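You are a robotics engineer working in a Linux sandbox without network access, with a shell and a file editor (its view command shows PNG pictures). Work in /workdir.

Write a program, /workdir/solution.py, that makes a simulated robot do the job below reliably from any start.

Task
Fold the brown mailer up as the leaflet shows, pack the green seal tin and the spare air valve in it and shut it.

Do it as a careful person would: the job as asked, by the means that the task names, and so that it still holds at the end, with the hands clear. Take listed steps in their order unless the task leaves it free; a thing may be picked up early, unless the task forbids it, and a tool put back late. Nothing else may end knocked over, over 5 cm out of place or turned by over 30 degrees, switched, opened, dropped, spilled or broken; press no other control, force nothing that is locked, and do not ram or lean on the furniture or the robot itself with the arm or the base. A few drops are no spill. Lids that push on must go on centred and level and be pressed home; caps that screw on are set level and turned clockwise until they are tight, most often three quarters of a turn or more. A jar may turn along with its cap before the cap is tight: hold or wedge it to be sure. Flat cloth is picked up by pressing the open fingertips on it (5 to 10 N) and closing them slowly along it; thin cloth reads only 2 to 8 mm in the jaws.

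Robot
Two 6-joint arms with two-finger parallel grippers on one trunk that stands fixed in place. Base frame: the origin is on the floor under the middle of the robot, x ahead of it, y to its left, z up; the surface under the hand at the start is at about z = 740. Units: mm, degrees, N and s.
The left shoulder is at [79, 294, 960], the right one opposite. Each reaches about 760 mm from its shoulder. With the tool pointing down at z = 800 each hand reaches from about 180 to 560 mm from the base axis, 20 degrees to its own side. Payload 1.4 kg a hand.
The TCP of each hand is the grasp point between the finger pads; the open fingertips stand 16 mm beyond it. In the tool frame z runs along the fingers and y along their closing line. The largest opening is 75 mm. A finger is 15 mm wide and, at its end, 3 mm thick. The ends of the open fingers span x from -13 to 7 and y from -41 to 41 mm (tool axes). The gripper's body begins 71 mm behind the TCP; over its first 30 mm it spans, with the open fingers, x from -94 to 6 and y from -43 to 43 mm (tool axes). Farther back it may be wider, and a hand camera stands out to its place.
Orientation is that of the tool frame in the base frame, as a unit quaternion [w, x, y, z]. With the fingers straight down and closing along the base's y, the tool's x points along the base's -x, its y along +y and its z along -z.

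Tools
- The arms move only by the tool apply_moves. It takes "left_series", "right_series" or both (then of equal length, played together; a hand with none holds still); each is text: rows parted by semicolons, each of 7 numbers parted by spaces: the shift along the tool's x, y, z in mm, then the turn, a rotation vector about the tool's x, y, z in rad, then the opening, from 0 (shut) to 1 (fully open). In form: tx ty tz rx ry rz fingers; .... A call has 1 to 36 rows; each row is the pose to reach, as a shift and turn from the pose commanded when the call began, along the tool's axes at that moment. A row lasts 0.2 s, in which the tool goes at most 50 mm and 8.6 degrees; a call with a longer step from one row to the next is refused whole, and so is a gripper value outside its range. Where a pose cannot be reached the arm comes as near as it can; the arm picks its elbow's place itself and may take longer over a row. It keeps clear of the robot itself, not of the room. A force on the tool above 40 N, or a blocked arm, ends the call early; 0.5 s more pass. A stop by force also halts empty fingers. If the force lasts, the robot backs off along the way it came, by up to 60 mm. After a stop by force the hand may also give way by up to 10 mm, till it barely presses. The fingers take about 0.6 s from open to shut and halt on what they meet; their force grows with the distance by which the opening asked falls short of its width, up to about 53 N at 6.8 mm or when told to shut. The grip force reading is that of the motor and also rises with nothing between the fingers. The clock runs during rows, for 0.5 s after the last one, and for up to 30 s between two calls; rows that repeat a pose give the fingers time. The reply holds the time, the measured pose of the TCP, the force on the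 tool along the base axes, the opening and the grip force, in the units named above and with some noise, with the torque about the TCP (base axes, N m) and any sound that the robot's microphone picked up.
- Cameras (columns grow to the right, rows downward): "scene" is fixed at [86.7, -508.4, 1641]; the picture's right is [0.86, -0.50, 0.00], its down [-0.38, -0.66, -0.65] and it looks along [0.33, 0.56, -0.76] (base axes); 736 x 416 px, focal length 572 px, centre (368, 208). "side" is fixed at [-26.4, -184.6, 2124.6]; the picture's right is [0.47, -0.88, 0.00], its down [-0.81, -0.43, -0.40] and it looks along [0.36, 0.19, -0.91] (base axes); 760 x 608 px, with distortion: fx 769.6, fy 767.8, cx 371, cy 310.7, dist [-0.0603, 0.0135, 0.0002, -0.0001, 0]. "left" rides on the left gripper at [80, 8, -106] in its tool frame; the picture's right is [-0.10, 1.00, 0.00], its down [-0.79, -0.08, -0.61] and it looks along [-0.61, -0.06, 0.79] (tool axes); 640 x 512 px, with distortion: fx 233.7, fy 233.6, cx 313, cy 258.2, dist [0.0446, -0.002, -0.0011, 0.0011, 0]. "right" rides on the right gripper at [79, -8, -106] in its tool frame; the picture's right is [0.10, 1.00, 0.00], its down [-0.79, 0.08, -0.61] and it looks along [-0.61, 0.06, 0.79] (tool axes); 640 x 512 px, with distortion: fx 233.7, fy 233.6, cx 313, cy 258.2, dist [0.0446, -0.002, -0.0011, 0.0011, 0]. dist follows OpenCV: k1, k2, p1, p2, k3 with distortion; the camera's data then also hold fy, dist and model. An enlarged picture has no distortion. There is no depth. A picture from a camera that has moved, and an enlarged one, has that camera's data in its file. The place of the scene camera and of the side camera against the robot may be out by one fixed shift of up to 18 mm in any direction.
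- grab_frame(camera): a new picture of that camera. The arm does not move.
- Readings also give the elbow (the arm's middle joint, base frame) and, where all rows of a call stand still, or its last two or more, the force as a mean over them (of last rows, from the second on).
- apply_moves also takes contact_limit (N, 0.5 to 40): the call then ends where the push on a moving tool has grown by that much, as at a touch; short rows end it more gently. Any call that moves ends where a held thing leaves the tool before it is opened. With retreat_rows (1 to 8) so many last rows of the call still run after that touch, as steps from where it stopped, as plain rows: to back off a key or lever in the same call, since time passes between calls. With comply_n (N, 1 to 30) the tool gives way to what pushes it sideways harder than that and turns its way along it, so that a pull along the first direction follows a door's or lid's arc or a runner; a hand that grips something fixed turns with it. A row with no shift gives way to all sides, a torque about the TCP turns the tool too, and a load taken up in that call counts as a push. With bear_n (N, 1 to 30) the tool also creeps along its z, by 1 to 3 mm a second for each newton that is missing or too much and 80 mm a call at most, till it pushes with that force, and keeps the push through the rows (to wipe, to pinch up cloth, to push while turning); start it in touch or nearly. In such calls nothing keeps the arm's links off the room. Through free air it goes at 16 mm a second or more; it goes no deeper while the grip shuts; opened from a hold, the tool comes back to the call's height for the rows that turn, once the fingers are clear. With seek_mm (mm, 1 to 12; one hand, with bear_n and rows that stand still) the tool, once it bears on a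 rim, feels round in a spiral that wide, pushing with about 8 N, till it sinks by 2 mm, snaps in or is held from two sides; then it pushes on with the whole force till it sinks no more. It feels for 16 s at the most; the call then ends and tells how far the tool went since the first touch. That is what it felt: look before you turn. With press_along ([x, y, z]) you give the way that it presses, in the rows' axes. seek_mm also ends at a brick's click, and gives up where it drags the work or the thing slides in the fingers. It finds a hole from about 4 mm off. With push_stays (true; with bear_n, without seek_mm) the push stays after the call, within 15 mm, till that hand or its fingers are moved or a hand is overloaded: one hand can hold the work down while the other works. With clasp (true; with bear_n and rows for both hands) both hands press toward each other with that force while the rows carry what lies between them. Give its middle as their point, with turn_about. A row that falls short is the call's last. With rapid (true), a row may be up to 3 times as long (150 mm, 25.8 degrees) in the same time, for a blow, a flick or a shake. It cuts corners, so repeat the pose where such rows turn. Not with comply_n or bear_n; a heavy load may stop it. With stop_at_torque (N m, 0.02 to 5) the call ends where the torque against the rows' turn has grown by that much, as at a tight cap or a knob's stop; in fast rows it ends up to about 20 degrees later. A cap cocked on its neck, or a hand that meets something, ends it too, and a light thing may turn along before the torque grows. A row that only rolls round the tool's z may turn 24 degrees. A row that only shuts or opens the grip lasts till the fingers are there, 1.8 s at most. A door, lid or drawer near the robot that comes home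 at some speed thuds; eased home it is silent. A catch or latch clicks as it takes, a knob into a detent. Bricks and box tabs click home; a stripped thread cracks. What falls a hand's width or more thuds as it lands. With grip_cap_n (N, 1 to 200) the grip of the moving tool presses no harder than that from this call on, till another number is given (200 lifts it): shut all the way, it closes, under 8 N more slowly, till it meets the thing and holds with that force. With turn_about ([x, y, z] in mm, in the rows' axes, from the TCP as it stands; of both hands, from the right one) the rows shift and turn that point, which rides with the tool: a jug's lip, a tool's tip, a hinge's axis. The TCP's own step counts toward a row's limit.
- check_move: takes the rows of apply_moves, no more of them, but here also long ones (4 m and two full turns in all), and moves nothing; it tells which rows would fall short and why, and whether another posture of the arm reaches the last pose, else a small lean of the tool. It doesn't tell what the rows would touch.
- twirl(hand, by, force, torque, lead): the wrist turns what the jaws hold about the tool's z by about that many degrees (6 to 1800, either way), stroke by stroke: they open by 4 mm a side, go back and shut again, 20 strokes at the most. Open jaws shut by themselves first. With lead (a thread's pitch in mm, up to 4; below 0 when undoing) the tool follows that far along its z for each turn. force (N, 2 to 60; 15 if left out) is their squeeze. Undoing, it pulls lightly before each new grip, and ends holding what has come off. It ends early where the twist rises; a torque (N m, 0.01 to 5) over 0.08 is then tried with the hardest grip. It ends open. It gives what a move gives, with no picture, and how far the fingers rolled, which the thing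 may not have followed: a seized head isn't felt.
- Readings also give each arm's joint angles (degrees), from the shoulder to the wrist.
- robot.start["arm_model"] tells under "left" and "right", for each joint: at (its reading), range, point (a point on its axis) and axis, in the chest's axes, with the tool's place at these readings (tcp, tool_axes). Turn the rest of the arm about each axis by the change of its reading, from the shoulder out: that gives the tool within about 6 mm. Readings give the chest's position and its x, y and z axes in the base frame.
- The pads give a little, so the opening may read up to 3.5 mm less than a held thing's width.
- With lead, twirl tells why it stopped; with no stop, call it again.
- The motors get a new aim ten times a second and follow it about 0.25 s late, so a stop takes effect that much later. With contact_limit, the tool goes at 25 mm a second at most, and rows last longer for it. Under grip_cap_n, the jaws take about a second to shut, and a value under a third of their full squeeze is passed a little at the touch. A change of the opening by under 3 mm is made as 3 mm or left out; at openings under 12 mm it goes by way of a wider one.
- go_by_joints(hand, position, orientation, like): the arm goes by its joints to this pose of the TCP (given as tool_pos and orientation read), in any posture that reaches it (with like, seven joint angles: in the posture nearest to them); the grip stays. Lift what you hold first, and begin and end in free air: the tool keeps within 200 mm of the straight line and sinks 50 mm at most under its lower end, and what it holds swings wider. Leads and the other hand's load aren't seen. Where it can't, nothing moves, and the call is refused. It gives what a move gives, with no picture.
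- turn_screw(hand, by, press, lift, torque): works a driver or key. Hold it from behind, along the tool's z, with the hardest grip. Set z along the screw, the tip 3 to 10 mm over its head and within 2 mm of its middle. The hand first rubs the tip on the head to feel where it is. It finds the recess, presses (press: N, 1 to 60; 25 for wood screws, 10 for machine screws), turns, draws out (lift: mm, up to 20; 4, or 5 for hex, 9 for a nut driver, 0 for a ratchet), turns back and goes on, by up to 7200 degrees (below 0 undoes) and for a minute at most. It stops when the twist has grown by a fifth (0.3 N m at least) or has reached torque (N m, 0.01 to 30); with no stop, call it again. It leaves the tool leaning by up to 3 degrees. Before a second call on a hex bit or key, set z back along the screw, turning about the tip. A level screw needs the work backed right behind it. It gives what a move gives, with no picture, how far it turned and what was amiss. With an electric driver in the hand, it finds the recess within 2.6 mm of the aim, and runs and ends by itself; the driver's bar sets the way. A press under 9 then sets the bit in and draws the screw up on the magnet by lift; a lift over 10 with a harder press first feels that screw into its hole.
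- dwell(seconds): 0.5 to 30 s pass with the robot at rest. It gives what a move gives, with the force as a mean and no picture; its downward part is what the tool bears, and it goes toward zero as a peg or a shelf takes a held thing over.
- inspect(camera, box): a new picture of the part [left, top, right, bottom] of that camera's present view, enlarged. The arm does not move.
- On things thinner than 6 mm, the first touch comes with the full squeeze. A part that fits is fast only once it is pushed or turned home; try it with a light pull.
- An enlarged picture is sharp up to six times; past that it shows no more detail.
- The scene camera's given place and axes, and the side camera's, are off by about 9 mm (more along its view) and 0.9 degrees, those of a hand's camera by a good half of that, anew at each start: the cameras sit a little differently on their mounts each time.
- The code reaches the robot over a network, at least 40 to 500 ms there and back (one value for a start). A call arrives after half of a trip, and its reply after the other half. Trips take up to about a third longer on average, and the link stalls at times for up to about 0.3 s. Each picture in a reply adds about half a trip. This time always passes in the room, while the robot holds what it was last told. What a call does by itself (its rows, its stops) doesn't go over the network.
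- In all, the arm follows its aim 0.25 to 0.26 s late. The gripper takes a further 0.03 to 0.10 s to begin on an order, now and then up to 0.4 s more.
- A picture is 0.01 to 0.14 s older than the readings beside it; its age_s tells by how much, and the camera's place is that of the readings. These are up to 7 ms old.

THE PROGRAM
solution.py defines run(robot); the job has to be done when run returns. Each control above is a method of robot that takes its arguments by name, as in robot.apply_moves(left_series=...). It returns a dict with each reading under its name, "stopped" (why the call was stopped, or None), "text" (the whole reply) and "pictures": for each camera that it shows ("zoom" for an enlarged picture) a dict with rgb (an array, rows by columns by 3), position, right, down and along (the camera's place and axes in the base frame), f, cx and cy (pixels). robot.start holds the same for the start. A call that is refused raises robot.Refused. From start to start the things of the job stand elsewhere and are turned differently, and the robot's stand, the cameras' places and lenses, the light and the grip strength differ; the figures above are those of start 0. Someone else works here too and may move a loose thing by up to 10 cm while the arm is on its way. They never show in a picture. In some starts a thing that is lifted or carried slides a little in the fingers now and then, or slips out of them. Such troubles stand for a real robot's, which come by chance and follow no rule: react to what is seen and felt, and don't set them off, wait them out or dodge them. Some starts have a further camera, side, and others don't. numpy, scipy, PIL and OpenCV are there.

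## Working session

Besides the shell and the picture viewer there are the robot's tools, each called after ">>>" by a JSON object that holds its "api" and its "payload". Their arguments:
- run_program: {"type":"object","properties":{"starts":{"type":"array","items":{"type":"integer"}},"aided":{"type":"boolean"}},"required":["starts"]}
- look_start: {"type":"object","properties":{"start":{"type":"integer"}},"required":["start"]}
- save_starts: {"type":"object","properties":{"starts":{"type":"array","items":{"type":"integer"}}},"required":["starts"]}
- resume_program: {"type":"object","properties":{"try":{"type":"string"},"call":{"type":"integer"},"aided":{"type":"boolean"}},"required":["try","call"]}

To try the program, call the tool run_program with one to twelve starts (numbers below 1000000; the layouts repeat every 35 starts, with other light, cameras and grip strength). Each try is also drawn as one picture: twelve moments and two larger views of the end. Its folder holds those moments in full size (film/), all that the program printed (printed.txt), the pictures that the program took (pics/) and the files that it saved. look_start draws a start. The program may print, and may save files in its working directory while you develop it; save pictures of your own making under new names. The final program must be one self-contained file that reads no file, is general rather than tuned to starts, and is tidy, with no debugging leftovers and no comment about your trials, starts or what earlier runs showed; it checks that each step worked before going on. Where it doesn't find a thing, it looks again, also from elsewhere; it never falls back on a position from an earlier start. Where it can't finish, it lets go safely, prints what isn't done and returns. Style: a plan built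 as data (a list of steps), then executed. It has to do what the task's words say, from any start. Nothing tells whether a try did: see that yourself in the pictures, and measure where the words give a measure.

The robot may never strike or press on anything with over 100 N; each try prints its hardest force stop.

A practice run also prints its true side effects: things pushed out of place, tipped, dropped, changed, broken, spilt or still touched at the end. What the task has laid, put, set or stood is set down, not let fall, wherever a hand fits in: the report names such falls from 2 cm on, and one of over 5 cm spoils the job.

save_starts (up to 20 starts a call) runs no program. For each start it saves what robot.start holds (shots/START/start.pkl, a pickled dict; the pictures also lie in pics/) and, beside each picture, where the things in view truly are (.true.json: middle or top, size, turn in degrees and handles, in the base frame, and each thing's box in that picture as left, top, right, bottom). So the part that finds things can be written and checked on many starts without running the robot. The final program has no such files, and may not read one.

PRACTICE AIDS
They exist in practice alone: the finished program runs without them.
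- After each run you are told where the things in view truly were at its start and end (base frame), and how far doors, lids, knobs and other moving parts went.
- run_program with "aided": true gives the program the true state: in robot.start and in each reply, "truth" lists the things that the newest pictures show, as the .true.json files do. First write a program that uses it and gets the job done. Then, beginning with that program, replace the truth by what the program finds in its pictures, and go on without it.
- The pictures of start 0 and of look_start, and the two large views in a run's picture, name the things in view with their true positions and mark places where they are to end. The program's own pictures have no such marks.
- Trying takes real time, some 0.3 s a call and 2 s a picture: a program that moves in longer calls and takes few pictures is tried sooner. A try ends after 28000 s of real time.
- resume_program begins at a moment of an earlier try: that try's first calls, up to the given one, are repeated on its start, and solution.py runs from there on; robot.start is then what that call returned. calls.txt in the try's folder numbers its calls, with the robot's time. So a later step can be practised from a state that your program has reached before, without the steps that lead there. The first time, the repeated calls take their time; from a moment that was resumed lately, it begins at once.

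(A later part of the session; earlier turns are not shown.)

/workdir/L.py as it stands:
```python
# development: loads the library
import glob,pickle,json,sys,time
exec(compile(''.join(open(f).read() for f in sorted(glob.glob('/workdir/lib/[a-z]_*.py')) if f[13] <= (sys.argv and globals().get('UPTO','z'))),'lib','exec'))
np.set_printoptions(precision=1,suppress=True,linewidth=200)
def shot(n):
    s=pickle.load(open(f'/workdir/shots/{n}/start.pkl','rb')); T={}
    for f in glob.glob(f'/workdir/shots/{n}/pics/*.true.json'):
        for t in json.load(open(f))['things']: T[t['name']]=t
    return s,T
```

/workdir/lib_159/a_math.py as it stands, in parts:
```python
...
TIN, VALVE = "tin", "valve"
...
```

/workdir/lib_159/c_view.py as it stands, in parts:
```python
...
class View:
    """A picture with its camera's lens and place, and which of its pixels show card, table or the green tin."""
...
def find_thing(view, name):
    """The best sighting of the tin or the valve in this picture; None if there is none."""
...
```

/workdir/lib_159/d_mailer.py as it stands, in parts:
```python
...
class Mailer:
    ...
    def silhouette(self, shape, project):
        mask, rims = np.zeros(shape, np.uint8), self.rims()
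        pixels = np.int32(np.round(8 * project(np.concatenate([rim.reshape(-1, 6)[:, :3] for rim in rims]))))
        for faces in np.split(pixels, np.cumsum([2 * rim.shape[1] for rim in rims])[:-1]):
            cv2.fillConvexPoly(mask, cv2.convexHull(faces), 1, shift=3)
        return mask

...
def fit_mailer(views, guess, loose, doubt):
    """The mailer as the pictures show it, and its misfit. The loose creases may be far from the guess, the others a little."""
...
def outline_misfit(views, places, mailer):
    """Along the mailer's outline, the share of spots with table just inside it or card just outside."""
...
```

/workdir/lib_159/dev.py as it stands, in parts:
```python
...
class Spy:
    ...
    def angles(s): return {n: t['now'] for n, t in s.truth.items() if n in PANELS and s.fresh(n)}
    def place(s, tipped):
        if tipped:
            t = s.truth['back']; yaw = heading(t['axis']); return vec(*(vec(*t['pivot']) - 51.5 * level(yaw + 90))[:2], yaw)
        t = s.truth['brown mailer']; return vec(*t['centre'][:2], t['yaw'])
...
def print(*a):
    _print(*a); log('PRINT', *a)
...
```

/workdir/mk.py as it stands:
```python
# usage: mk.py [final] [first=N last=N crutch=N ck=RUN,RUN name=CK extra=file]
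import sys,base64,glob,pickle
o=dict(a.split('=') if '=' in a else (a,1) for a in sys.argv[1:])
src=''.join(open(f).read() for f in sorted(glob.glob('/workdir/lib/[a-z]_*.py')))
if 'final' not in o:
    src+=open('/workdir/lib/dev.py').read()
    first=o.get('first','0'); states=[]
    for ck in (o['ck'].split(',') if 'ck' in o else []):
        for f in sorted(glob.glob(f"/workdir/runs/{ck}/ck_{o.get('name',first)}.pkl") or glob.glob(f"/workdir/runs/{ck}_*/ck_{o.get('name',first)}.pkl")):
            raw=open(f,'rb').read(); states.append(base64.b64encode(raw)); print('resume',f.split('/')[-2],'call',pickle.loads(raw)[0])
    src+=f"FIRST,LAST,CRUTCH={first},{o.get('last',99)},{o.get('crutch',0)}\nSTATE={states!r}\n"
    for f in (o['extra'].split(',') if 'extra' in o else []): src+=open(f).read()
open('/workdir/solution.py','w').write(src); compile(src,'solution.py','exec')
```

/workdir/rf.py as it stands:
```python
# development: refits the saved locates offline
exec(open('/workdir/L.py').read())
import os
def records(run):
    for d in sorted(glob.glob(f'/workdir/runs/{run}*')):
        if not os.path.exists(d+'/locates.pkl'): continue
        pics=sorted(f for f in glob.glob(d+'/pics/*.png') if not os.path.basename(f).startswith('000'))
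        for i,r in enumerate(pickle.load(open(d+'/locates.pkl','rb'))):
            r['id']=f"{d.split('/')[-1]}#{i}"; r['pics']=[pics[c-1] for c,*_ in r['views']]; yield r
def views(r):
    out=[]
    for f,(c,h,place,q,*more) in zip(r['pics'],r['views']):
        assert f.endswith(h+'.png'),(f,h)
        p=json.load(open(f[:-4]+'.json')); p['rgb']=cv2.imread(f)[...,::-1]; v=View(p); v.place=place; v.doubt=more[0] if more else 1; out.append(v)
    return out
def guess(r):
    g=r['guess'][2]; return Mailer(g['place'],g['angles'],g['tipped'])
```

```bash
cd /workdir && python3 mk.py last=7 && ls runs/159_start97/pics | grep png | tail -75 | tr '\n' ' '
```

```text
375_right.png 381_left.png 382_right.png 384_right.png 388_right.png 393_right.png 401_left.png 402_right.png 412_right.png 422_left.png 423_right.png 425_right.png 429_right.png 431_right.png 433_right.png 439_right.png 441_right.png 447_right.png 449_right.png 456_right.png 458_right.png 464_right.png 466_right.png 470_right.png 478_left.png 479_right.png 491_left.png 492_right.png 497_left.png 498_right.png 500_right.png 504_right.png 506_right.png 508_right.png 510_right.png 513_right.png 515_right.png 517_right.png 519_right.png 521_right.png 523_right.png 531_left.png 532_right.png 545_left.png 546_right.png 551_left.png 552_right.png 554_right.png 558_right.png 560_right.png 562_right.png 564_right.png 566_right.png 568_right.png 570_right.png 572_right.png 574_right.png 576_right.png 585_left.png 586_right.png 597_left.png 598_right.png 603_left.png 604_right.png 606_right.png 611_right.png 613_right.png 615_right.png 617_right.png 619_right.png 621_right.png 623_right.png 625_right.png 627_right.png 629_right.png 
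```

>>> {"api": "run_program", "payload": {"starts": [96,75], "aided": true}}

```text
start 96: the program ran to its end; ended at 307 s after 199 calls; force stops 0; side effects: parcel front is still touched; picture: runs/160_start96/film.png
truly, at the start (base frame, mm): brown mailer middle [412.0, -95.0, 741.0], turned -125.0 degrees; green seal tin middle [382.0, 186.0, 748.0], turned 98.0 degrees; brown mailer inside top [415.0, -97.0, 743.0], turned -125.0 degrees; spare air valve middle [428.0, -342.0, 749.0], turned -18.0 degrees; brown mailer right inner wall middle [304.0, -252.0, 741.0], turned to -0.0 degrees (shut 90.0, open 0.0); brown mailer right back ear middle [414.0, -233.0, 741.0], turned to 0.0 degrees (shut 90.0, open 0.0); brown mailer right wall top middle [322.0, -224.0, 741.0], turned to -0.0 degrees (shut 90.0, open 0.0); brown mailer right outer wall middle [342.0, -197.0, 741.0], turned to -0.0 degrees (shut 90.0, open 0.0); brown mailer left front ear middle [410.0, 44.0, 741.0], turned to -0.0 degrees (shut 90.0, open 0.0); brown mailer right lid wing middle [486.0, -273.0, 741.0], turned to 0.0 degrees (shut 90.0, open 0.0); brown mailer front wall middle [345.0, -48.0, 741.0], turned to 0.0 degrees (shut 90.0, open 0.0); brown mailer right front ear middle [282.0, -141.0, 741.0], turned to -0.0 degrees (shut 90.0, open 0.0); brown mailer left outer wall middle [483.0, 7.0, 741.0], turned to -0.0 degrees (shut 90.0, open 0.0); brown mailer left wall top middle [502.0, 35.0, 741.0], turned to -0.0 degrees (shut 90.0, open 0.0); brown mailer back wall middle [480.0, -141.0, 741.0], turned to -0.0 degrees (shut 90.0, open 0.0); brown mailer left inner wall middle [521.0, 62.0, 741.0], turned to -0.0 degrees (shut 90.0, open 0.0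)
truly, at the end (base frame, mm): brown mailer middle [407.0, -141.0, 741.0], turned -85.0 degrees; green seal tin middle [396.0, 283.0, 748.0], turned 98.0 degrees; brown mailer inside top [411.0, -141.0, 743.0], turned -85.0 degrees; spare air valve middle [388.0, -434.0, 749.0], turned 0.0 degrees; brown mailer front wall middle [354.0, -145.0, 772.0], turned to 88.0 degrees (shut 90.0, open 0.0); brown mailer right front ear middle [360.0, -257.0, 770.0], turned to -9.0 degrees (shut 90.0, open 0.0); brown mailer right outer wall middle [417.0, -265.0, 742.0], turned to 0.7 degrees (shut 90.0, open 0.0); brown mailer right wall top middle [420.0, -298.0, 742.0], turned to -0.0 degrees (shut 90.0, open 0.0); brown mailer back wall middle [475.0, -135.0, 767.0], turned to 55.4 degrees (shut 90.0, open 0.0); brown mailer right back ear middle [484.0, -248.0, 765.0], turned to 0.1 degrees (shut 90.0, open 0.0); brown mailer left front ear middle [370.0, -56.0, 771.0], turned to 96.9 degrees (shut 90.0, open 0.0); brown mailer right inner wall middle [422.0, -331.0, 743.0], turned to -0.1 degrees (shut 90.0, open 0.0); brown mailer left back ear middle [449.0, -49.0, 778.0], turned to 93.6 degrees (shut 90.0, open 0.0); brown mailer left inner wall middle [391.0, 49.0, 742.0], turned to -0.0 degrees (shut 90.0, open 0.0); brown mailer left wall top middle [394.0, 16.0, 742.0], turned to 0.0 degrees (shut 90.0, open 0.0); brown mailer lid middle [522.0, -132.0, 832.0], turned to -1.0 degrees (shut 90.0, open 0.0)
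truly, parts that move: brown mailer right inner wall turns from 90 (shut) to 0 (open) degrees: -0 at the start, -0.1 to -0 on the way, -0.1 at the end; brown mailer right back ear turns from 90 (shut) to 0 (open) degrees: 0 at the start, -0.1 to 0.1 on the way, 0.1 at the end; brown mailer right wall top turns from 90 (shut) to 0 (open) degrees: -0 at the start, -0.1 to -0 on the way, -0 at the end; brown mailer right outer wall turns from 90 (shut) to 0 (open) degrees: -0 at the start, -1.6 to 0.9 on the way, 0.7 at the end; brown mailer left front ear turns from 90 (shut) to 0 (open) degrees: -0 at the start, -21.8 to 165.2 on the way, 96.9 at the end; brown mailer right lid wing turns from 90 (shut) to 0 (open) degrees: 0 at the start, 0 to 0.1 on the way, 0.1 at the end; brown mailer front wall turns from 90 (shut) to 0 (open) degrees: 0 at the start, -3.1 to 146 on the way, 88 at the end; brown mailer right front ear turns from 90 (shut) to 0 (open) degrees: -0 at the start, -21.8 to -0 on the way, -9 at the end
DONE 306s

start 75: the program ran to its end; ended at 502 s after 264 calls; force stops 0; side effects: none; picture: runs/160_start75/film.png
truly, at the start (base frame, mm): brown mailer middle [429.0, -55.0, 741.0], turned -80.0 degrees; green seal tin middle [387.0, 261.0, 748.0], turned 145.0 degrees; brown mailer inside top [433.0, -54.0, 743.0], turned -80.0 degrees; spare air valve middle [538.0, -284.0, 749.0], turned 16.0 degrees; brown mailer left front ear middle [330.0, 41.0, 741.0], turned to -0.0 degrees (shut 90.0, open 0.0); brown mailer left inner wall middle [395.0, 133.0, 741.0], turned to -0.0 degrees (shut 90.0, open 0.0); brown mailer left wall top middle [401.0, 100.0, 741.0], turned to -0.0 degrees (shut 90.0, open 0.0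); brown mailer left outer wall middle [407.0, 67.0, 741.0], turned to -0.0 degrees (shut 90.0, open 0.0); brown mailer left back ear middle [488.0, 70.0, 741.0], turned to 0.0 degrees (shut 90.0, open 0.0); brown mailer front wall middle [348.0, -69.0, 741.0], turned to 0.0 degrees (shut 90.0, open 0.0); brown mailer back wall middle [510.0, -41.0, 741.0], turned to -0.0 degrees (shut 90.0, open 0.0); brown mailer left lid wing middle [570.0, 76.0, 741.0], turned to 0.0 degrees (shut 90.0, open 0.0); brown mailer right front ear middle [369.0, -180.0, 741.0], turned to -0.0 degrees (shut 90.0, open 0.0); brown mailer right inner wall middle [463.0, -243.0, 741.0], turned to -0.0 degrees (shut 90.0, open 0.0); brown mailer lid middle [589.0, -26.0, 741.0], turned to -0.0 degrees (shut 90.0, open 0.0); brown mailer right outer wall middle [451.0, -177.0, 741.0], turned to -0.0 degrees (shut 90.0, open 0.0)
truly, at the end (base frame, mm): brown mailer middle [402.0, -137.0, 741.0], turned -85.0 degrees; green seal tin middle [387.0, 261.0, 748.0], turned 145.0 degrees; brown mailer inside top [406.0, -137.0, 743.0], turned -85.0 degrees; spare air valve middle [394.0, -427.0, 749.0], turned 0.0 degrees; brown mailer right front ear middle [355.0, -254.0, 770.0], turned to -9.7 degrees (shut 90.0, open 0.0); brown mailer front wall middle [349.0, -142.0, 772.0], turned to 86.5 degrees (shut 90.0, open 0.0); brown mailer right outer wall middle [413.0, -261.0, 742.0], turned to 0.6 degrees (shut 90.0, open 0.0); brown mailer right wall top middle [416.0, -294.0, 742.0], turned to -0.1 degrees (shut 90.0, open 0.0); brown mailer right back ear middle [479.0, -243.0, 766.0], turned to 0.1 degrees (shut 90.0, open 0.0); brown mailer back wall middle [470.0, -131.0, 767.0],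 turned to 56.1 degrees (shut 90.0, open 0.0); brown mailer right lid wing middle [525.0, -231.0, 833.0], turned to 0.1 degrees (shut 90.0, open 0.0); brown mailer right inner wall middle [419.0, -327.0, 742.0], turned to -0.0 degrees (shut 90.0, open 0.0); brown mailer left front ear middle [363.0, -54.0, 772.0], turned to 100.0 degrees (shut 90.0, open 0.0); brown mailer lid middle [516.0, -127.0, 833.0], turned to -1.0 degrees (shut 90.0, open 0.0); brown mailer left back ear middle [443.0, -46.0, 778.0], turned to 97.4 degrees (shut 90.0, open 0.0); brown mailer tuck flap middle [559.0, -123.0, 896.0], turned to 0.0 degrees (shut 90.0, open 0.0)
truly, parts that move: brown mailer left front ear turns from 90 (shut) to 0 (open) degrees: -0 at the start, -23 to 167.1 on the way, 100 at the end; brown mailer left inner wall turns from 90 (shut) to 0 (open) degrees: -0 at the start, -0 to -0 on the way, -0 at the end; brown mailer left wall top turns from 90 (shut) to 0 (open) degrees: -0 at the start, -0 to -0 on the way, 0 at the end; brown mailer left outer wall turns from 90 (shut) to 0 (open) degrees: -0 at the start, -0.6 to 1 on the way, 0.6 at the end; brown mailer left back ear turns from 90 (shut) to 0 (open) degrees: 0 at the start, -0.2 to 162.4 on the way, 97.4 at the end; brown mailer front wall turns from 90 (shut) to 0 (open) degrees: 0 at the start, -1.4 to 146.4 on the way, 86.5 at the end; brown mailer back wall turns from 90 (shut) to 0 (open) degrees: -0 at the start, -0 to 137 on the way, 56.1 at the end; brown mailer left lid wing turns from 90 (shut) to 0 (open) degrees: 0 at the start, 0 to 1.4 on the way, 1.3 at the end
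fold the left ears in: the mailer does not look as it should
fold the left ears in: the mailer does not look as it should
fold the left ears in: the mailer does not look as it should
NOT DONE 6 fold the left ears in
```

```bash
cd /workdir && for s in 96 75; do grep -A40 "== 5" runs/160_start$s/log.txt | cut -c1-170; done; cat > /tmp/o.py <<'E'
exec(open('/workdir/rf.py').read())
out=[]
for run in ('160_start96','160_start75'):
    R=[r for r in records(run) if r['where'].startswith('fold_ears')][:1]
    for r in R:
        V=views(r); g=guess(r)
        m,mis=fit_mailer(V,g,r['loose'],*r['more'])
        print(r['id'],g.place,m.place,r['place'],mis,[outline_misfit([v],[v.place],m) for v in V],{k:round(a) for k,a in r['angles'].items() if abs(a)>2},g.angles['back'],m.angles['back'])
        row=[]
        for v,f in zip(V,r['pics']):
            im=cv2.imread(f); mask=m.silhouette(v.card.shape,v.project)
            c,_=cv2.findContours(mask,cv2.RETR_LIST,cv2.CHAIN_APPROX_NONE); cv2.drawContours(im,c,-1,(0,0,255),1); row.append(im)
        out.append(np.hstack(row))
cv2.imwrite('/workdir/v/a.png',np.vstack(out))
E
python3 /tmp/o.py
```

```text
 167  225 == 5 raise the front wall
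 169  225  loc raise_front:1616 [ 413  -74 -178] err [-1 -1  0] back=71(+0)  mis 0.03 
 182  253  loc raise_front:1633 [ 420  -68 -177] err [-2  1 -1] LFE=-9 front=87 RFE=-9 back=56(-1)  mis 0.09 BAD
 182  253  loc raise_front:1633 [ 420  -68 -177] err [-2  1  0] LFE=-9 front=87 RFE=-9 back=56(-1)  mis 0.09 BAD
 186  262  loc carry:1186 [ 407 -141  -86] err [-2 -1  0] LFE=-9 front=88 RFE=-9  mis 0.10 BAD
 186  262  loc carry:1186 [ 407 -141  -86] err [-2 -2  0] LFE=-9 front=88 RFE=-9  mis 0.09 BAD
 186  262 == 6 fold the left ears in
 199  306  loc fold_ears:1666 [ 407 -141  -85] err [-2  6 -1] front=88 RFE=-9 back=55(+7)  mis 0.15 BAD
 199  306  loc fold_ears:1666 [ 407 -141  -85] err [-2  6 -1] front=88 RFE=-9 back=55(+7)  mis 0.15 BAD
 199  306 PRINT DONE 306s
 161  257 == 5 raise the front wall
 164  259  loc raise_front:1616 [ 396  -75 -173] err [ 0 -1  0] back=72(-0)  mis 0.04 
 177  288  loc raise_front:1633 [ 401  -70 -172] err [-3  1  0] LFE=-10 front=87 back=56(-1) RFE=-10  mis 0.10 BAD
 177  288  loc raise_front:1633 [ 401  -70 -172] err [-2  1  0] LFE=-10 front=87 back=56(-1) RFE=-10  mis 0.09 BAD
 181  297  loc carry:1186 [ 404 -137  -85] err [0 0 0] LFE=-10 front=88 RFE=-10  mis 0.10 BAD
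 181  297  loc carry:1186 [ 404 -137  -85] err [0 0 0] LFE=-10 front=88 RFE=-10  mis 0.10 BAD
 181  297 == 6 fold the left ears in
 194  344  loc fold_ears:1666 [ 404 -137  -85] err [0 5 0] front=88 back=56(+8) RFE=-10  mis 0.16 BAD
 194  344  loc fold_ears:1666 [ 404 -137  -85] err [0 6 0] front=88 back=56(+8) RFE=-10  mis 0.16 BAD
 194  344 PRINT fold the left ears in: the mailer does not look as it should
 203  358  loc hold_front:1213 [ 404 -136  -85] err [ 0 -1  0] front=87 RFE=-10  mis 0.02 
 213  370  loc hold_front:1223 [ 404 -137  -85] err [1 0 0] front=86 RFE=-10  mis 0.11 BAD
 213  370  loc hold_front:1223 [ 404 -137  -85] err [0 0 0] front=86 RFE=-10  mis 0.11 BAD
 226  417  loc fold_ears:1666 [ 405 -137  -85] err [0 4 0] LFE=100 LBE=96 front=86 back=56(+8) RFE=-10  mis 0.16 BAD
 226  417  loc fold_ears:1666 [ 405 -137  -85] err [0 3 0] LFE=100 LBE=96 front=86 back=56(+8) RFE=-10  mis 0.16 BAD
 226  417 PRINT fold the left ears in: the mailer does not look as it should
 235  431  loc hold_front:1213 [ 405 -137  -85] err [ 0 -1  0] LFE=100 LBE=96 front=86 RFE=-10  mis 0.02 
 245  443  loc hold_front:1223 [ 402 -137  -85] err [-1 -1  0] LFE=100 LBE=96 front=86 RFE=-10  mis 0.11 BAD
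 245  443  loc hold_front:1223 [ 402 -137  -85] err [-1 -1  0] LFE=100 LBE=96 front=86 RFE=-10  mis 0.11 BAD
 258  490  loc fold_ears:1666 [ 402 -137  -85] err [0 3 0] LFE=100 LBE=97 front=87 back=56(+8) RFE=-10  mis 0.15 BAD
 258  490  loc fold_ears:1666 [ 402 -137  -85] err [0 4 0] LFE=100 LBE=97 front=87 back=56(+8) RFE=-10  mis 0.16 BAD
 258  490 PRINT fold the left ears in: the mailer does not look as it should
 264  502 PRINT NOT DONE 6 fold the left ears in
160_start96#12 [ 401.4 -135.9  -85.1] [ 401.9 -130.   -85.1] [ 407. -141.  -85.] 0.14728260869565218 [np.float64(0.15702230259192285), np.float64(0.2562814070351759)] {'left front ear': 97, 'front': 88, 'right front ear': -9, 'back': 55, 'left back ear': 94} 62 62.84430168754873
160_start75#14 [ 402.9 -133.3  -84.9] [ 403.2 -129.4  -85.2] [ 404. -137.  -85.] 0.15516030891645213 [np.float64(0.07666714884999276), np.float64(0.2936081759916854)] {'left front ear': 97, 'left back ear': 94, 'front': 88, 'back': 56, 'right front ear': -10} 62 63.66703900830345
```

View /workdir/v/a.png

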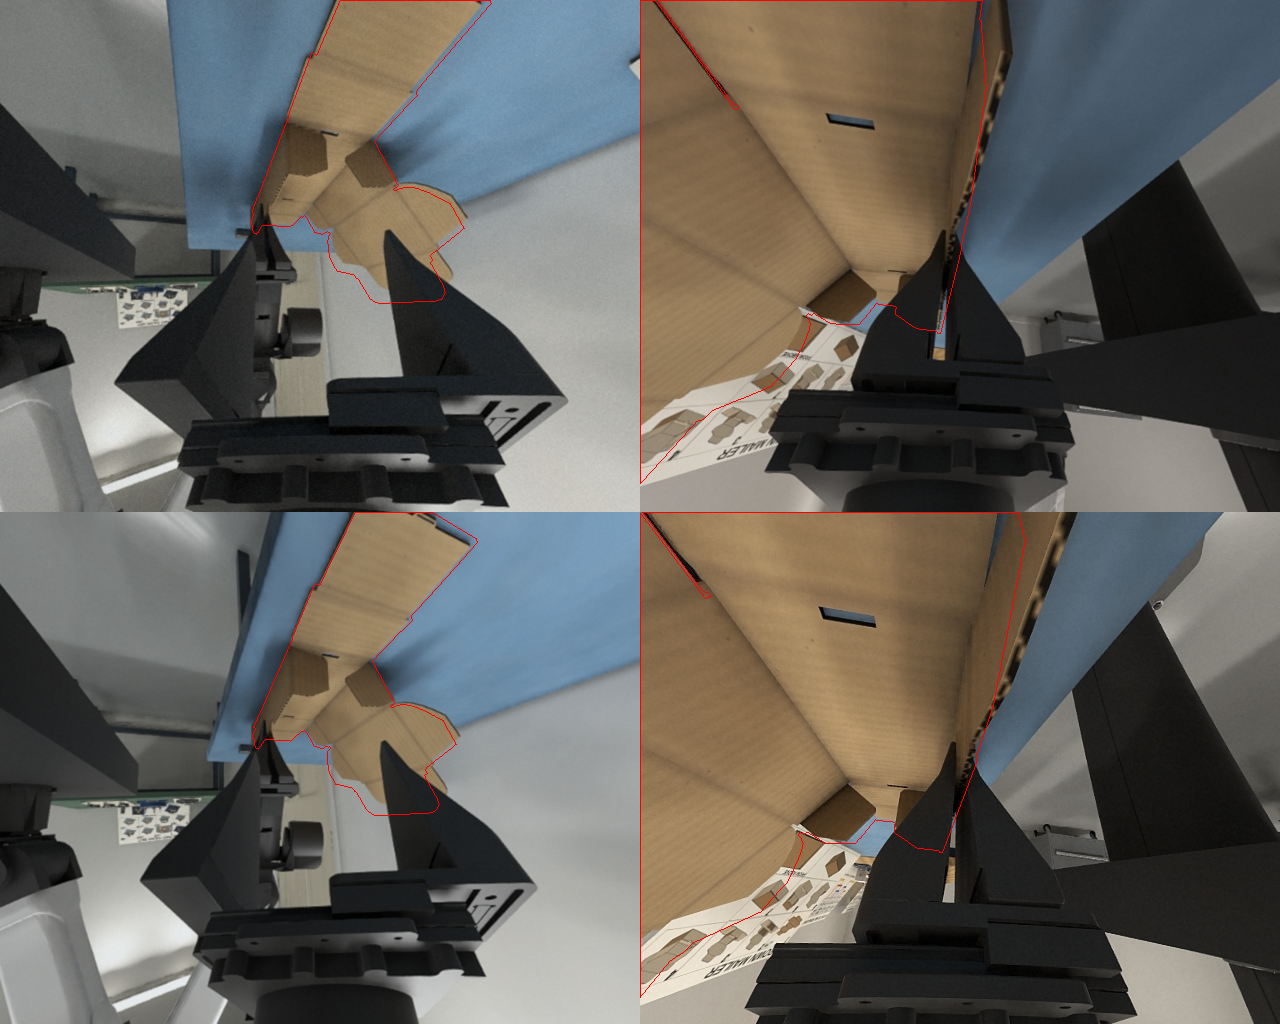

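```bash
cd /workdir && nproc && ls runs/*/locates.pkl | sed 's/runs.//; s/_start.*//' | sort | uniq -c | tail -30 | tr '\n' ' '; cat > /tmp/o.py <<'E'
exec(open('/workdir/rf.py').read())
import glob
for d in sorted(glob.glob('/workdir/runs/1[3-6]*/locates.pkl')):
    R=pickle.load(open(d,'rb')); row=[]
    for r in R:
        if 'angles' in r and r['where'].split(':')[0] in('raise_front','fold_ears','carry','hold_front') and r['guess'][2]['angles']['front']>0 and r['guess'][2]['angles']['right outer']==0:
            A=r['angles']; row.append(f"{r['where'][:3]} b{A.get('back',0):.0f} e{A.get('right front ear',99):.0f}")
    if row: print(d.split('/')[3], ' | '.join(row[:9]))
E
python3 /tmp/o.py | tail -50 | cut -c1-170
```

```text
2
      1 125       1 126       1 127       1 128       1 129      11 130       1 131       1 132       1 133       1 134       1 135       1 136       1 137       1 139       1 140      11 142       1 143       1 144       1 145       1 147       1 148      12 150       1 151      12 152       1 153       3 155       6 156       4 157       5 158       2 160 130_start11 rai b56 e-10 | rai b56 e-10 | car b57 e-10 | car b57 e-10 | fol b56 e-10 | fol b56 e-10 | car b57 e-10 | car b57 e-10 | hol b0 e-10
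130_start12 rai b56 e-10 | rai b56 e-10 | car b56 e-10 | car b56 e-10 | fol b56 e-10 | fol b56 e-10 | car b57 e-10 | car b57 e-10 | hol b0 e-10
130_start13 rai b56 e-10 | rai b56 e-10 | car b57 e-10 | car b57 e-10 | fol b56 e-10 | fol b56 e-10 | car b57 e-10 | car b57 e-10 | hol b0 e-10
130_start14 rai b56 e-10 | rai b56 e-10 | car b56 e-10 | car b56 e-10 | fol b55 e-10 | fol b55 e-10 | car b56 e-10 | car b56 e-10 | hol b0 e-10
130_start16 rai b55 e-8 | car b56 e-8 | fol b55 e-8 | car b56 e-8 | car b56 e-8 | hol b0 e-8 | hol b57 e-8 | fol b55 e96
130_start17 rai b56 e-8 | car b57 e-8 | car b57 e-8 | fol b56 e-8 | fol b56 e-8 | car b58 e-8 | car b58 e-8 | hol b0 e-8 | hol b59 e-8
130_start2 rai b55 e-11 | rai b55 e-11 | car b56 e-11 | car b56 e-11 | fol b55 e-11 | fol b55 e-11 | car b56 e-11 | car b56 e-11 | hol b0 e-11
130_start20 rai b54 e-8 | rai b54 e-8 | car b55 e-8 | car b55 e-8 | fol b54 e-8 | fol b54 e-8 | car b56 e-8 | car b56 e-8 | hol b0 e-8
142_start21 rai b56 e-9 | rai b56 e-9 | car b56 e-9 | car b56 e-9 | fol b56 e-9 | fol b56 e-9 | car b56 e-9 | car b56 e-9 | hol b0 e-9
142_start24 rai b57 e-9 | rai b57 e-9 | car b57 e-9 | car b57 e-9 | fol b56 e-9 | fol b56 e-9 | car b57 e-9 | car b57 e-9 | hol b0 e-9
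142_start25 rai b56 e-8 | car b57 e-8 | fol b56 e-8 | car b57 e-8 | hol b0 e-8 | hol b58 e-8 | fol b56 e97
142_start26 rai b56 e-9 | rai b56 e-9 | car b57 e-9 | car b57 e-9 | fol b56 e-9 | fol b56 e-9 | car b57 e-9 | car b57 e-9 | hol b0 e-9
142_start27 rai b56 e-10 | rai b56 e-10 | car b57 e-10 | car b57 e-10 | fol b56 e-9 | fol b56 e-9 | car b57 e-9 | car b57 e-9 | hol b0 e-9
142_start28 rai b56 e-9 | rai b56 e-9 | car b57 e-9 | car b57 e-9 | fol b56 e-9 | fol b56 e-9 | car b57 e-9 | car b57 e-9 | hol b0 e-9
142_start29 rai b56 e-9 | rai b56 e-9 | car b57 e-9 | car b57 e-9 | fol b56 e-9 | fol b56 e-9 | car b57 e-9 | car b57 e-9 | hol b0 e-9
142_start30 rai b48 e-8 | rai b48 e-8 | car b49 e-8 | car b49 e-8 | fol b49 e-8 | car b50 e-8 | car b50 e-8 | hol b0 e-8 | hol b50 e-8
142_start31 rai b56 e-9 | rai b56 e-9 | car b57 e-9 | car b57 e-9 | fol b56 e-9 | fol b56 e-9 | car b57 e-9 | car b57 e-9 | hol b0 e-9
142_start34 rai b56 e-7 | car b57 e-7 | fol b56 e-7 | car b57 e-7 | car b57 e-7 | hol b0 e-7 | hol b58 e-7 | fol b56 e96
155_start123 rai b56 e-9 | rai b56 e-9 | car b57 e-9 | car b57 e-9 | fol b56 e-9 | fol b56 e-9 | car b57 e-9 | car b57 e-9 | hol b0 e-9
155_start79 rai b56 e-8 | car b57 e-8 | fol b56 e-8 | fol b56 e-8 | car b57 e-8 | car b57 e-8 | hol b0 e-8 | hol b58 e-8 | fol b56 e97
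155_start84 rai b57 e-10 | rai b57 e-10 | car b57 e-10 | car b57 e-10 | fol b56 e-10 | fol b56 e-10 | car b57 e-10 | car b57 e-10 | hol b0 e-10
156_start15 rai b56 e-8 | car b57 e-8 | car b57 e-8 | fol b56 e-8 | fol b56 e-8 | car b57 e-8 | car b57 e-8 | hol b0 e-8 | hol b58 e-8
156_start16 rai b56 e-9 | car b57 e-9 | fol b56 e-9 | car b57 e-9 | car b57 e-9 | hol b0 e-9 | hol b58 e-9 | fol b56 e96
156_start20 rai b55 e-8 | car b56 e-8 | car b56 e-8 | fol b55 e-8 | fol b55 e-8 | car b56 e-8 | car b56 e-8 | hol b0 e-8 | hol b57 e-8
156_start21 rai b56 e-8 | rai b56 e-8 | car b57 e-8 | car b57 e-8 | fol b56 e-8 | fol b56 e-8 | car b57 e-8 | car b57 e-8 | hol b0 e-8
156_start24 rai b56 e-7 | car b57 e-7 | car b57 e-7 | fol b56 e-7 | fol b56 e-7 | car b57 e-7 | car b57 e-7 | hol b0 e-7 | hol b58 e-7
156_start27 rai b56 e-9 | rai b56 e-9 | car b57 e-9 | car b57 e-9 | fol b56 e-9 | fol b56 e-9 | car b57 e-9 | car b57 e-9 | hol b0 e-9
157_start26 rai b57 e-9 | rai b57 e-9 | car b57 e-9 | car b57 e-9 | fol b56 e-9 | fol b56 e-9 | car b58 e-9 | car b58 e-9 | hol b0 e-9
157_start29 rai b56 e-9 | rai b56 e-9 | car b57 e-9 | car b57 e-9 | fol b56 e-9 | fol b56 e-9 | car b57 e-9 | car b57 e-9 | hol b0 e-9
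157_start31 rai b56 e-10 | rai b56 e-10 | car b57 e-10 | car b57 e-10 | fol b56 e-10 | fol b56 e-10 | car b57 e-10 | car b57 e-10 | hol b0 e-10
157_start34 rai b56 e-8 | rai b56 e-8 | car b57 e-8 | fol b56 e-8 | car b57 e-8 | car b57 e-8 | hol b0 e-8 | hol b58 e-8 | fol b56 e96
158_start26 rai b57 e-10 | rai b57 e-10 | car b57 e-10 | car b57 e-10 | fol b57 e-10 | fol b57 e-10 | car b57 e-10 | car b57 e-10 | hol b0 e-10
158_start29 rai b56 e-9 | rai b56 e-9 | car b57 e-9 | car b57 e-9 | fol b56 e-9 | fol b56 e-9 | car b57 e-9 | car b57 e-9 | hol b0 e-9
158_start31 rai b56 e-10 | rai b56 e-10 | car b57 e-10 | car b57 e-10 | fol b56 e-10 | fol b56 e-10 | car b57 e-10 | car b57 e-10 | hol b0 e-10
158_start34 rai b56 e-9 | rai b56 e-9 | car b57 e-9 | car b57 e-9 | fol b56 e-9 | car b57 e-9 | car b57 e-9 | hol b0 e-9 | hol b58 e-9
158_start84 rai b56 e-10 | rai b56 e-10 | car b57 e-10 | car b57 e-10 | fol b56 e-10 | fol b56 e-10 | car b57 e-10 | car b57 e-10 | hol b0 e-10
160_start75 rai b56 e-10 | rai b56 e-10 | car b57 e-10 | car b57 e-10 | fol b56 e-10 | fol b56 e-10 | hol b0 e-10 | hol b56 e-10 | hol b56 e-10
160_start96 rai b56 e-9 | rai b56 e-9 | car b56 e-9 | car b56 e-9 | fol b55 e-9 | fol b55 e-9
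```

```bash
cd /workdir && cat > /tmp/o.py <<'E'
exec(open('/workdir/rf.py').read())
import sys
for run in sys.argv[1:]:
    last=None
    for r in records(run):
        key=r['pics'][0]
        if key==last: continue
        last=key
        g=guess(r)
        if 'angles' in r and r['where'].split(':')[0] in('raise_front','fold_ears','carry','hold_front') and g.angles['front']>0 and g.angles['right front ear']==0:
            V=views(r); s=''
            for back in ((62,56) if 'back' in r['loose'] and g.angles['back']==62 else (None,)):
                g=guess(r)
                for h in HANDS:
                    if g.angles[h+' front ear']==0: g.angles[h+' front ear']=-9
                if back: g.angles['back']=back
                m,mis=fit_mailer(V,g,r['loose'],*r['more'])
                d=m.place-r['place']
                s+=f" | {d.round()} b{m.angles['back']-r['angles'].get('back',m.angles['back']):+.0f} {mis:.2f}"
            print(r['id'],r['where'][:7],s,flush=True)
E
export OMP_NUM_THREADS=1; (timeout 200 python3 /tmp/o.py 160 158_start2 158_start8 > /tmp/o1.txt &  timeout 200 python3 /tmp/o.py 156_start1 156_start20 142_start30 > /tmp/o2.txt; wait); cat /tmp/o1.txt /tmp/o2.txt
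```

```text
160_start75#10 raise_f  | [-4.  3.  1.] b-1 0.02 | [-3.  3.  0.] b-1 0.02
160_start75#12 carry:1  | [-1.  1. -0.] b-1 0.02
160_start75#14 fold_ea  | [-1.  5.  0.] b+8 0.07 | [-1.  5.  0.] b+7 0.07
160_start75#16 hold_fr  | [-1.  1.  0.] b+0 0.02 | [-1.  1.  0.] b+0 0.02
160_start75#17 hold_fr  | [-1.  1.  0.] b-1 0.03
160_start75#19 fold_ea  | [-1.  4.  0.] b+7 0.07 | [-1.  3.  0.] b+1 0.06
160_start75#21 hold_fr  | [-1.  1.  0.] b+0 0.01 | [-1.  1.  0.] b+0 0.01
160_start75#22 hold_fr  | [-1.  1. -0.] b-1 0.04
160_start75#24 fold_ea  | [-1.  3.  0.] b+4 0.08 | [-2.  2. -0.] b-1 0.03
160_start96#8 raise_f  | [-5.  6.  1.] b-1 0.00 | [-5.  6.  1.] b-1 0.00
160_start96#10 carry:1  | [-4.  3.  1.] b-1 0.03
160_start96#12 fold_ea  | [-5.  7.  0.] b+12 0.08 | [-4.  7.  0.] b+10 0.08
158_start26#8 raise_f  | [-5.  6.  1.] b-1 0.00 | [-5.  6.  1.] b-1 0.00
158_start26#10 carry:1  | [-2.  4.  0.] b-1 0.04
158_start26#12 fold_ea  | [-3.  5.  0.] b-1 0.05 | [-4.  5.  0.] b-1 0.05
158_start26#14 carry:1  | [-6.  4.  0.] b-1 0.05
158_start26#16 hold_fr  | [-4.  4.  0.] b+0 0.03
158_start26#17 hold_fr  | [-5.  6.  1.] b-1 0.02
158_start29#11 raise_f  | [-10.  -4.  -1.] b-1 0.01 | [-10.  -4.  -0.] b-1 0.01
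158_start29#13 carry:1  | [-10.  -6.  -1.] b-1 0.05
158_start29#15 fold_ea  | [-9. -5. -0.] b-1 0.05 | [-9. -5. -0.] b-1 0.05
158_start29#17 carry:1  | [-7. -5. -1.] b-1 0.03
158_start29#19 hold_fr  | [-7. -5. -1.] b+0 0.04
158_start29#20 hold_fr  | [-8. -4. -1.] b-1 0.03
158_start84#9 raise_f  | [ -9. -19.  -4.] b-1 0.00 | [ -9. -19.  -4.] b-1 0.00
158_start84#11 carry:1  | [-14. -19.  -4.] b-1 0.03
158_start84#13 fold_ea  | [-15. -18.  -4.] b-1 0.04 | [-15. -18.  -4.] b-1 0.04
158_start84#15 carry:1  | [ -2. -20.  -4.] b-1 0.04
158_start84#17 hold_fr  | [ -2. -20.  -3.] b+0 0.04
158_start84#18 hold_fr  | [ -3. -20.  -4.] b-1 0.03
156_start15#10 raise_f  | [-4. -4.  0.] b-1 0.02 | [-4. -4.  0.] b-1 0.02
156_start15#11 carry:1  | [-4. -7. -1.] b-1 0.03
156_start15#13 fold_ea  | [-3. -5.  0.] b-1 0.02 | [-3. -5.  0.] b-1 0.02
156_start15#15 carry:1  | [-3. -4. -0.] b-1 0.03
156_start15#17 hold_fr  | [-3. -5. -0.] b+0 0.01
156_start15#18 hold_fr  | [-2. -5. -0.] b-1 0.00
156_start16#9 raise_f  | [1. 4. 2.] b-1 0.00 | [1. 4. 2.] b-1 0.00
156_start16#10 carry:1  | [5. 2. 0.] b-1 0.01
156_start16#11 fold_ea  | [4. 5. 1.] b-1 0.01 | [4. 5. 1.] b-1 0.01
156_start16#12 carry:1  | [1. 4. 1.] b-1 0.03
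156_start16#14 hold_fr  | [2. 4. 0.] b+0 0.03
156_start16#15 hold_fr  | [1. 5. 1.] b-1 0.02
156_start20#15 raise_f  | [   9.   17. -357.] b-1 0.01 | [   9.   17. -357.] b-1 0.01
156_start20#16 carry:1  | [13. 15.  2.] b-1 0.01
156_start20#18 fold_ea  | [14. 17.  2.] b-1 0.01 | [14. 17.  2.] b-1 0.01
156_start20#20 carry:1  | [ 8. 17.  3.] b-1 0.02
156_start20#22 hold_fr  | [ 8. 17.  2.] b+0 0.03
156_start20#23 hold_fr  | [ 8. 17.  2.] b-1 0.01
142_start30#15 raise_f  | [-0. 10.  1.] b-0 0.00 | [-0. 10.  1.] b-0 0.00
142_start30#17 carry:1  | [0. 9. 2.] b-0 0.01
142_start30#19 fold_ea  | [ 1. 10.  1.] b-0 0.01 | [ 1. 10.  1.] b-0 0.01
142_start30#20 carry:1  | [-3. 10.  1.] b-0 0.02
142_start30#22 hold_fr  | [-3. 10.  1.] b+0 0.02
142_start30#23 hold_fr  | [-3. 11.  2.] b-0 0.01
```

```bash
cd /workdir && python3 -c "
from PIL import Image
fs=['runs/159_start97/pics/'+n for n in ('384_right.png','393_right.png','412_right.png','425_right.png','500_right.png','554_right.png')]
W=Image.new('RGB',(1280,512*3))
for i,f in enumerate(fs): W.paste(Image.open(f),(640*(i%2),512*(i//2)))
W.save('v/b.png')
"; grep -n "def over_box" -A6 lib/f_poses.py; grep -n "def packer" -A8 lib/f_poses.py
```

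```text
113:def over_box(m, hand, x, y, height, gap, press=0):
114-    """Nearly upright fingers over or in the open box; the camera looks down into it."""
115-    return m.tool(hand, (x, y, height), (-sin(12), sin(11), -1), X_AXIS, gap, (0, 0, -press))
116-
117-
118-def lid_grip(m, hand, flap, up, x, lean, gap=None, press=0, lid=0):
119-    """Jaws on the tuck flap, with flap and lid folded so far; below the crease they hold the lid too."""
108:def packer(m, hand, x, y, height):
109-    """Jaws that carry a thing over or into the box."""
110-    return m.tool(hand, (x, y, height), (0, sin(PACKING_LEAN), -cos(PACKING_LEAN)), (0, -1, 0))
111-
112-
113-def over_box(m, hand, x, y, height, gap, press=0):
114-    """Nearly upright fingers over or in the open box; the camera looks down into it."""
115-    return m.tool(hand, (x, y, height), (-sin(12), sin(11), -1), X_AXIS, gap, (0, 0, -press))
116-
```

View /workdir/v/b.png

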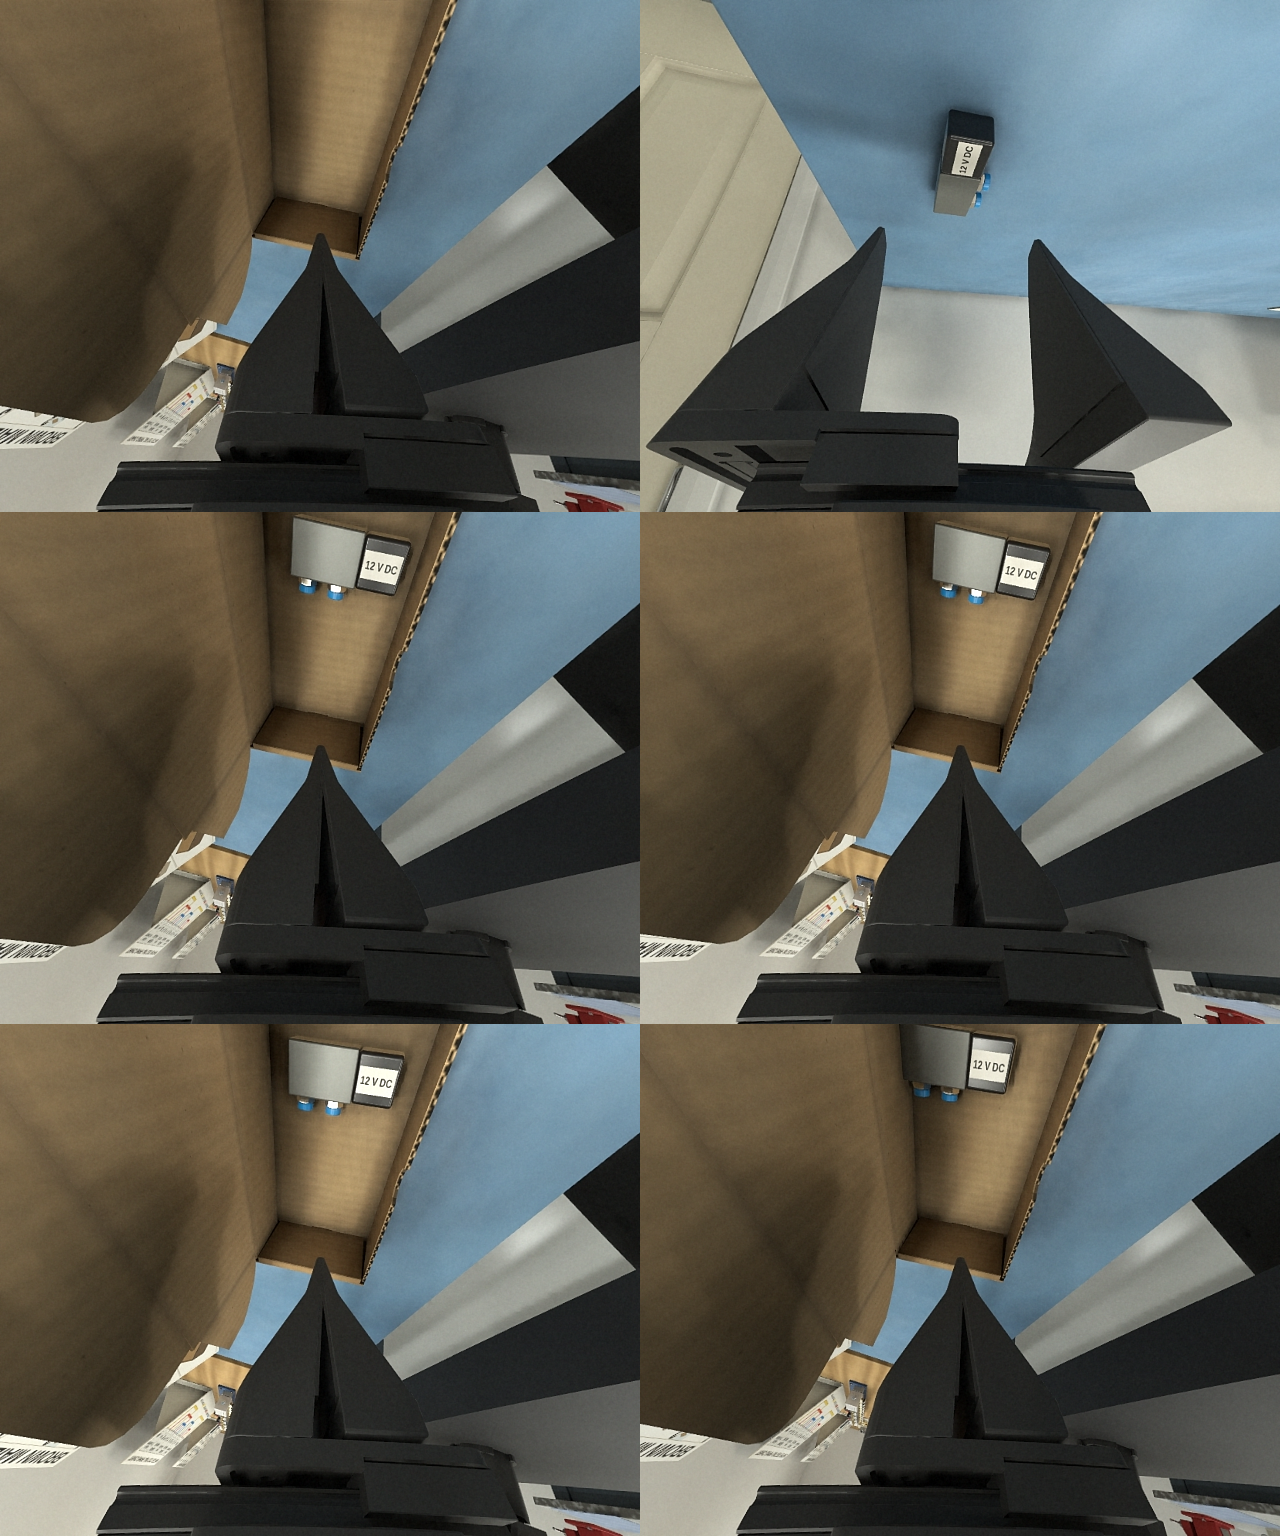

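```bash
cd /workdir && cat > /tmp/o.py <<'E'
exec(open('/workdir/rf.py').read())
last=None
for r in records('160'):
    key=r['pics'][0]
    if key==last: continue
    last=key
    if r['where'].split(':')[0]=='fold_ears':
        V=views(r); s=''
        for back in (53,56,59):
            g=guess(r); g.angles['right front ear']=-9; g.angles['back']=back
            m,mis=fit_mailer(V,g,(),*r['more'])
            d=m.place-r['place']
            s+=f" | {d.round()} b{m.angles['back']-r['angles'].get('back',m.angles['back']):+.0f} {mis:.3f}"
        print(r['id'],r['where'][:7],s,flush=True)
for n in (384,412,425,500,554,606):
    f=f'runs/159_start97/pics/{n}_right.png'
    p=json.load(open(f[:-4]+'.json')); p['rgb']=cv2.imread(f)[...,::-1]; v=View(p)
    s=find_thing(v,VALVE); print(n, s and (s.centre,s.whole,s.smear,len(s.outline),np.sort(cv2.minAreaRect(np.float32(s.outline))[1])), v.place[0])
E
python3 /tmp/o.py; grep -n "STATIONS" -A22 lib/g_room.py | sed -n 1,60p; grep -n "SIZE" lib/a_math.py lib/b_arm.py
```

```text
160_start75#14 fold_ea  | [-1.  2.  0.] b-1 0.036 | [-1.  2.  0.] b-1 0.036 | [-1.  2.  0.] b-1 0.037
160_start75#19 fold_ea  | [-2.  1. -0.] b-1 0.033 | [-2.  1. -0.] b-1 0.033 | [-2.  1. -0.] b-1 0.032
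160_start75#24 fold_ea  | [-2.  1. -0.] b-1 0.034 | [-2.  1. -0.] b-1 0.034 | [-2.  1. -0.] b-1 0.034
160_start96#12 fold_ea  | [-4.  4.  0.] b-1 0.037 | [-4.  4.  0.] b-1 0.037 | [-4.  4.  0.] b-1 0.037
384 None [352.7 -45.7 971.3]
412 (array([370.2,   7.3]), np.False_, np.float64(4.259164575433963), 261, array([35. , 78.1])) [352.2 -40.3 967.1]
425 (array([369.4,   7.4]), np.True_, np.float64(4.39530038970348), 254, array([34.6, 77.4])) [352.7 -42.6 968. ]
500 (array([383.2,  13.8]), np.True_, np.float64(4.815537781895111), 270, array([36.5, 77.7])) [360.  -39.5 969.4]
554 (array([400.7,  10.6]), np.False_, np.float64(5.301874148654882), 224, array([34.2, 69.1])) [362.9 -41.6 971.1]
606 (array([407.2,  16.7]), np.False_, np.float64(5.4470640915607), 230, array([34.2, 69.9])) [367.2 -35.5 969.4]
36:STATIONS = {
37-    "blank": ((410, -45, 183), 85, {}, blank_poses),
38-    LEFT: ((415, -130, -89), 80, WALLS_UP, lambda m: {LEFT: side_poses(m, LEFT), RIGHT: holding_poses(m, RIGHT)}),
39-    RIGHT: ((415, -5, -90), 80, WALLS_UP,
40-            lambda m: {RIGHT: side_poses(m, RIGHT) + [ear_grip(m, RIGHT, 9, 90, 44, back=60)], LEFT: holding_poses(m, LEFT)}),
41-    "wings": ((415, -5, -89), 80, BOXED, lambda m: {hand: wing_poses(m, hand) for hand in HANDS}),
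42-    "flap": ((435, -35, -108), 80, BOXED,
43-             lambda m: {RIGHT: [lid_grip(m, RIGHT, 80, 24, 30, 30), lid_grip(m, RIGHT, 108, 24, 30, 30, lid=-28),
44-                                roof_grip(m, RIGHT, 0, 72, 52, above=25)], LEFT: [tray_grip(m)]}),
45-}
46-
47-
48-class Room:
49-    """What the arms have to mind: the table's edge, the leaflet, the robot's stand and their own limits."""
50-
51-    def __init__(self, arms, edge, corner, facing):
52-        self.arms, self.edge, self.corner = arms, edge, corner
53-        self.leaflet_axes = about(UP, facing) @ about((0, 1, 0), LEAFLET_LEAN)
54-
55-    def leaflet_gap(self, points):
56-        depth, along, up = ((points - self.corner) @ self.leaflet_axes).T
57-        return np.linalg.norm([np.minimum(depth, 0), np.minimum(along, 0), np.maximum(up - LEAFLET_HEIGHT, 0)], axis=0) - np.maximum(
58-            np.minimum(depth, along), 0)
--
76:        _, inset, angles, poses = STATIONS[name]
77-        m = Mailer(place, angles)
78-        hands = [self.clearance(hand, pose) for hand, each in poses(m).items() for pose in each]
79-        rim = m.outline()[0]
80-        return vec(*hands, self.leaflet_gap(rim).min() + 10,
81-                   10 + 2 * (rim[:, 0].min() - STAND_FRONT), 40 + 2 * (place[0] - self.edge - inset))
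82-
83-    def station(self, name):
84-        """The place nearest to the wished one that leaves enough to spare."""
85:        wish = vec(*STATIONS[name][0])
86-
87-        def shortfalls(place):
88-            return np.r_[np.maximum(40 - self.spare(name, place), 0), (place - wish) * (0.15, 0.08, 0.5)]
89-
90-        starts = [wish + (x, y, yaw) for x in (0, -45) for y in (0, -110, 45) for yaw in (0, 6)]
91-        start = min(starts, key=lambda place: np.linalg.norm(shortfalls(place)))
92-        return least_squares(shortfalls, start, x_scale=(20, 20, 4), max_nfev=12).x
93-
94-
lib/a_math.py:15:SIZE = {TIN: np.array([53.0, 53.0]), VALVE: np.array([31.0, 68.0])}
```

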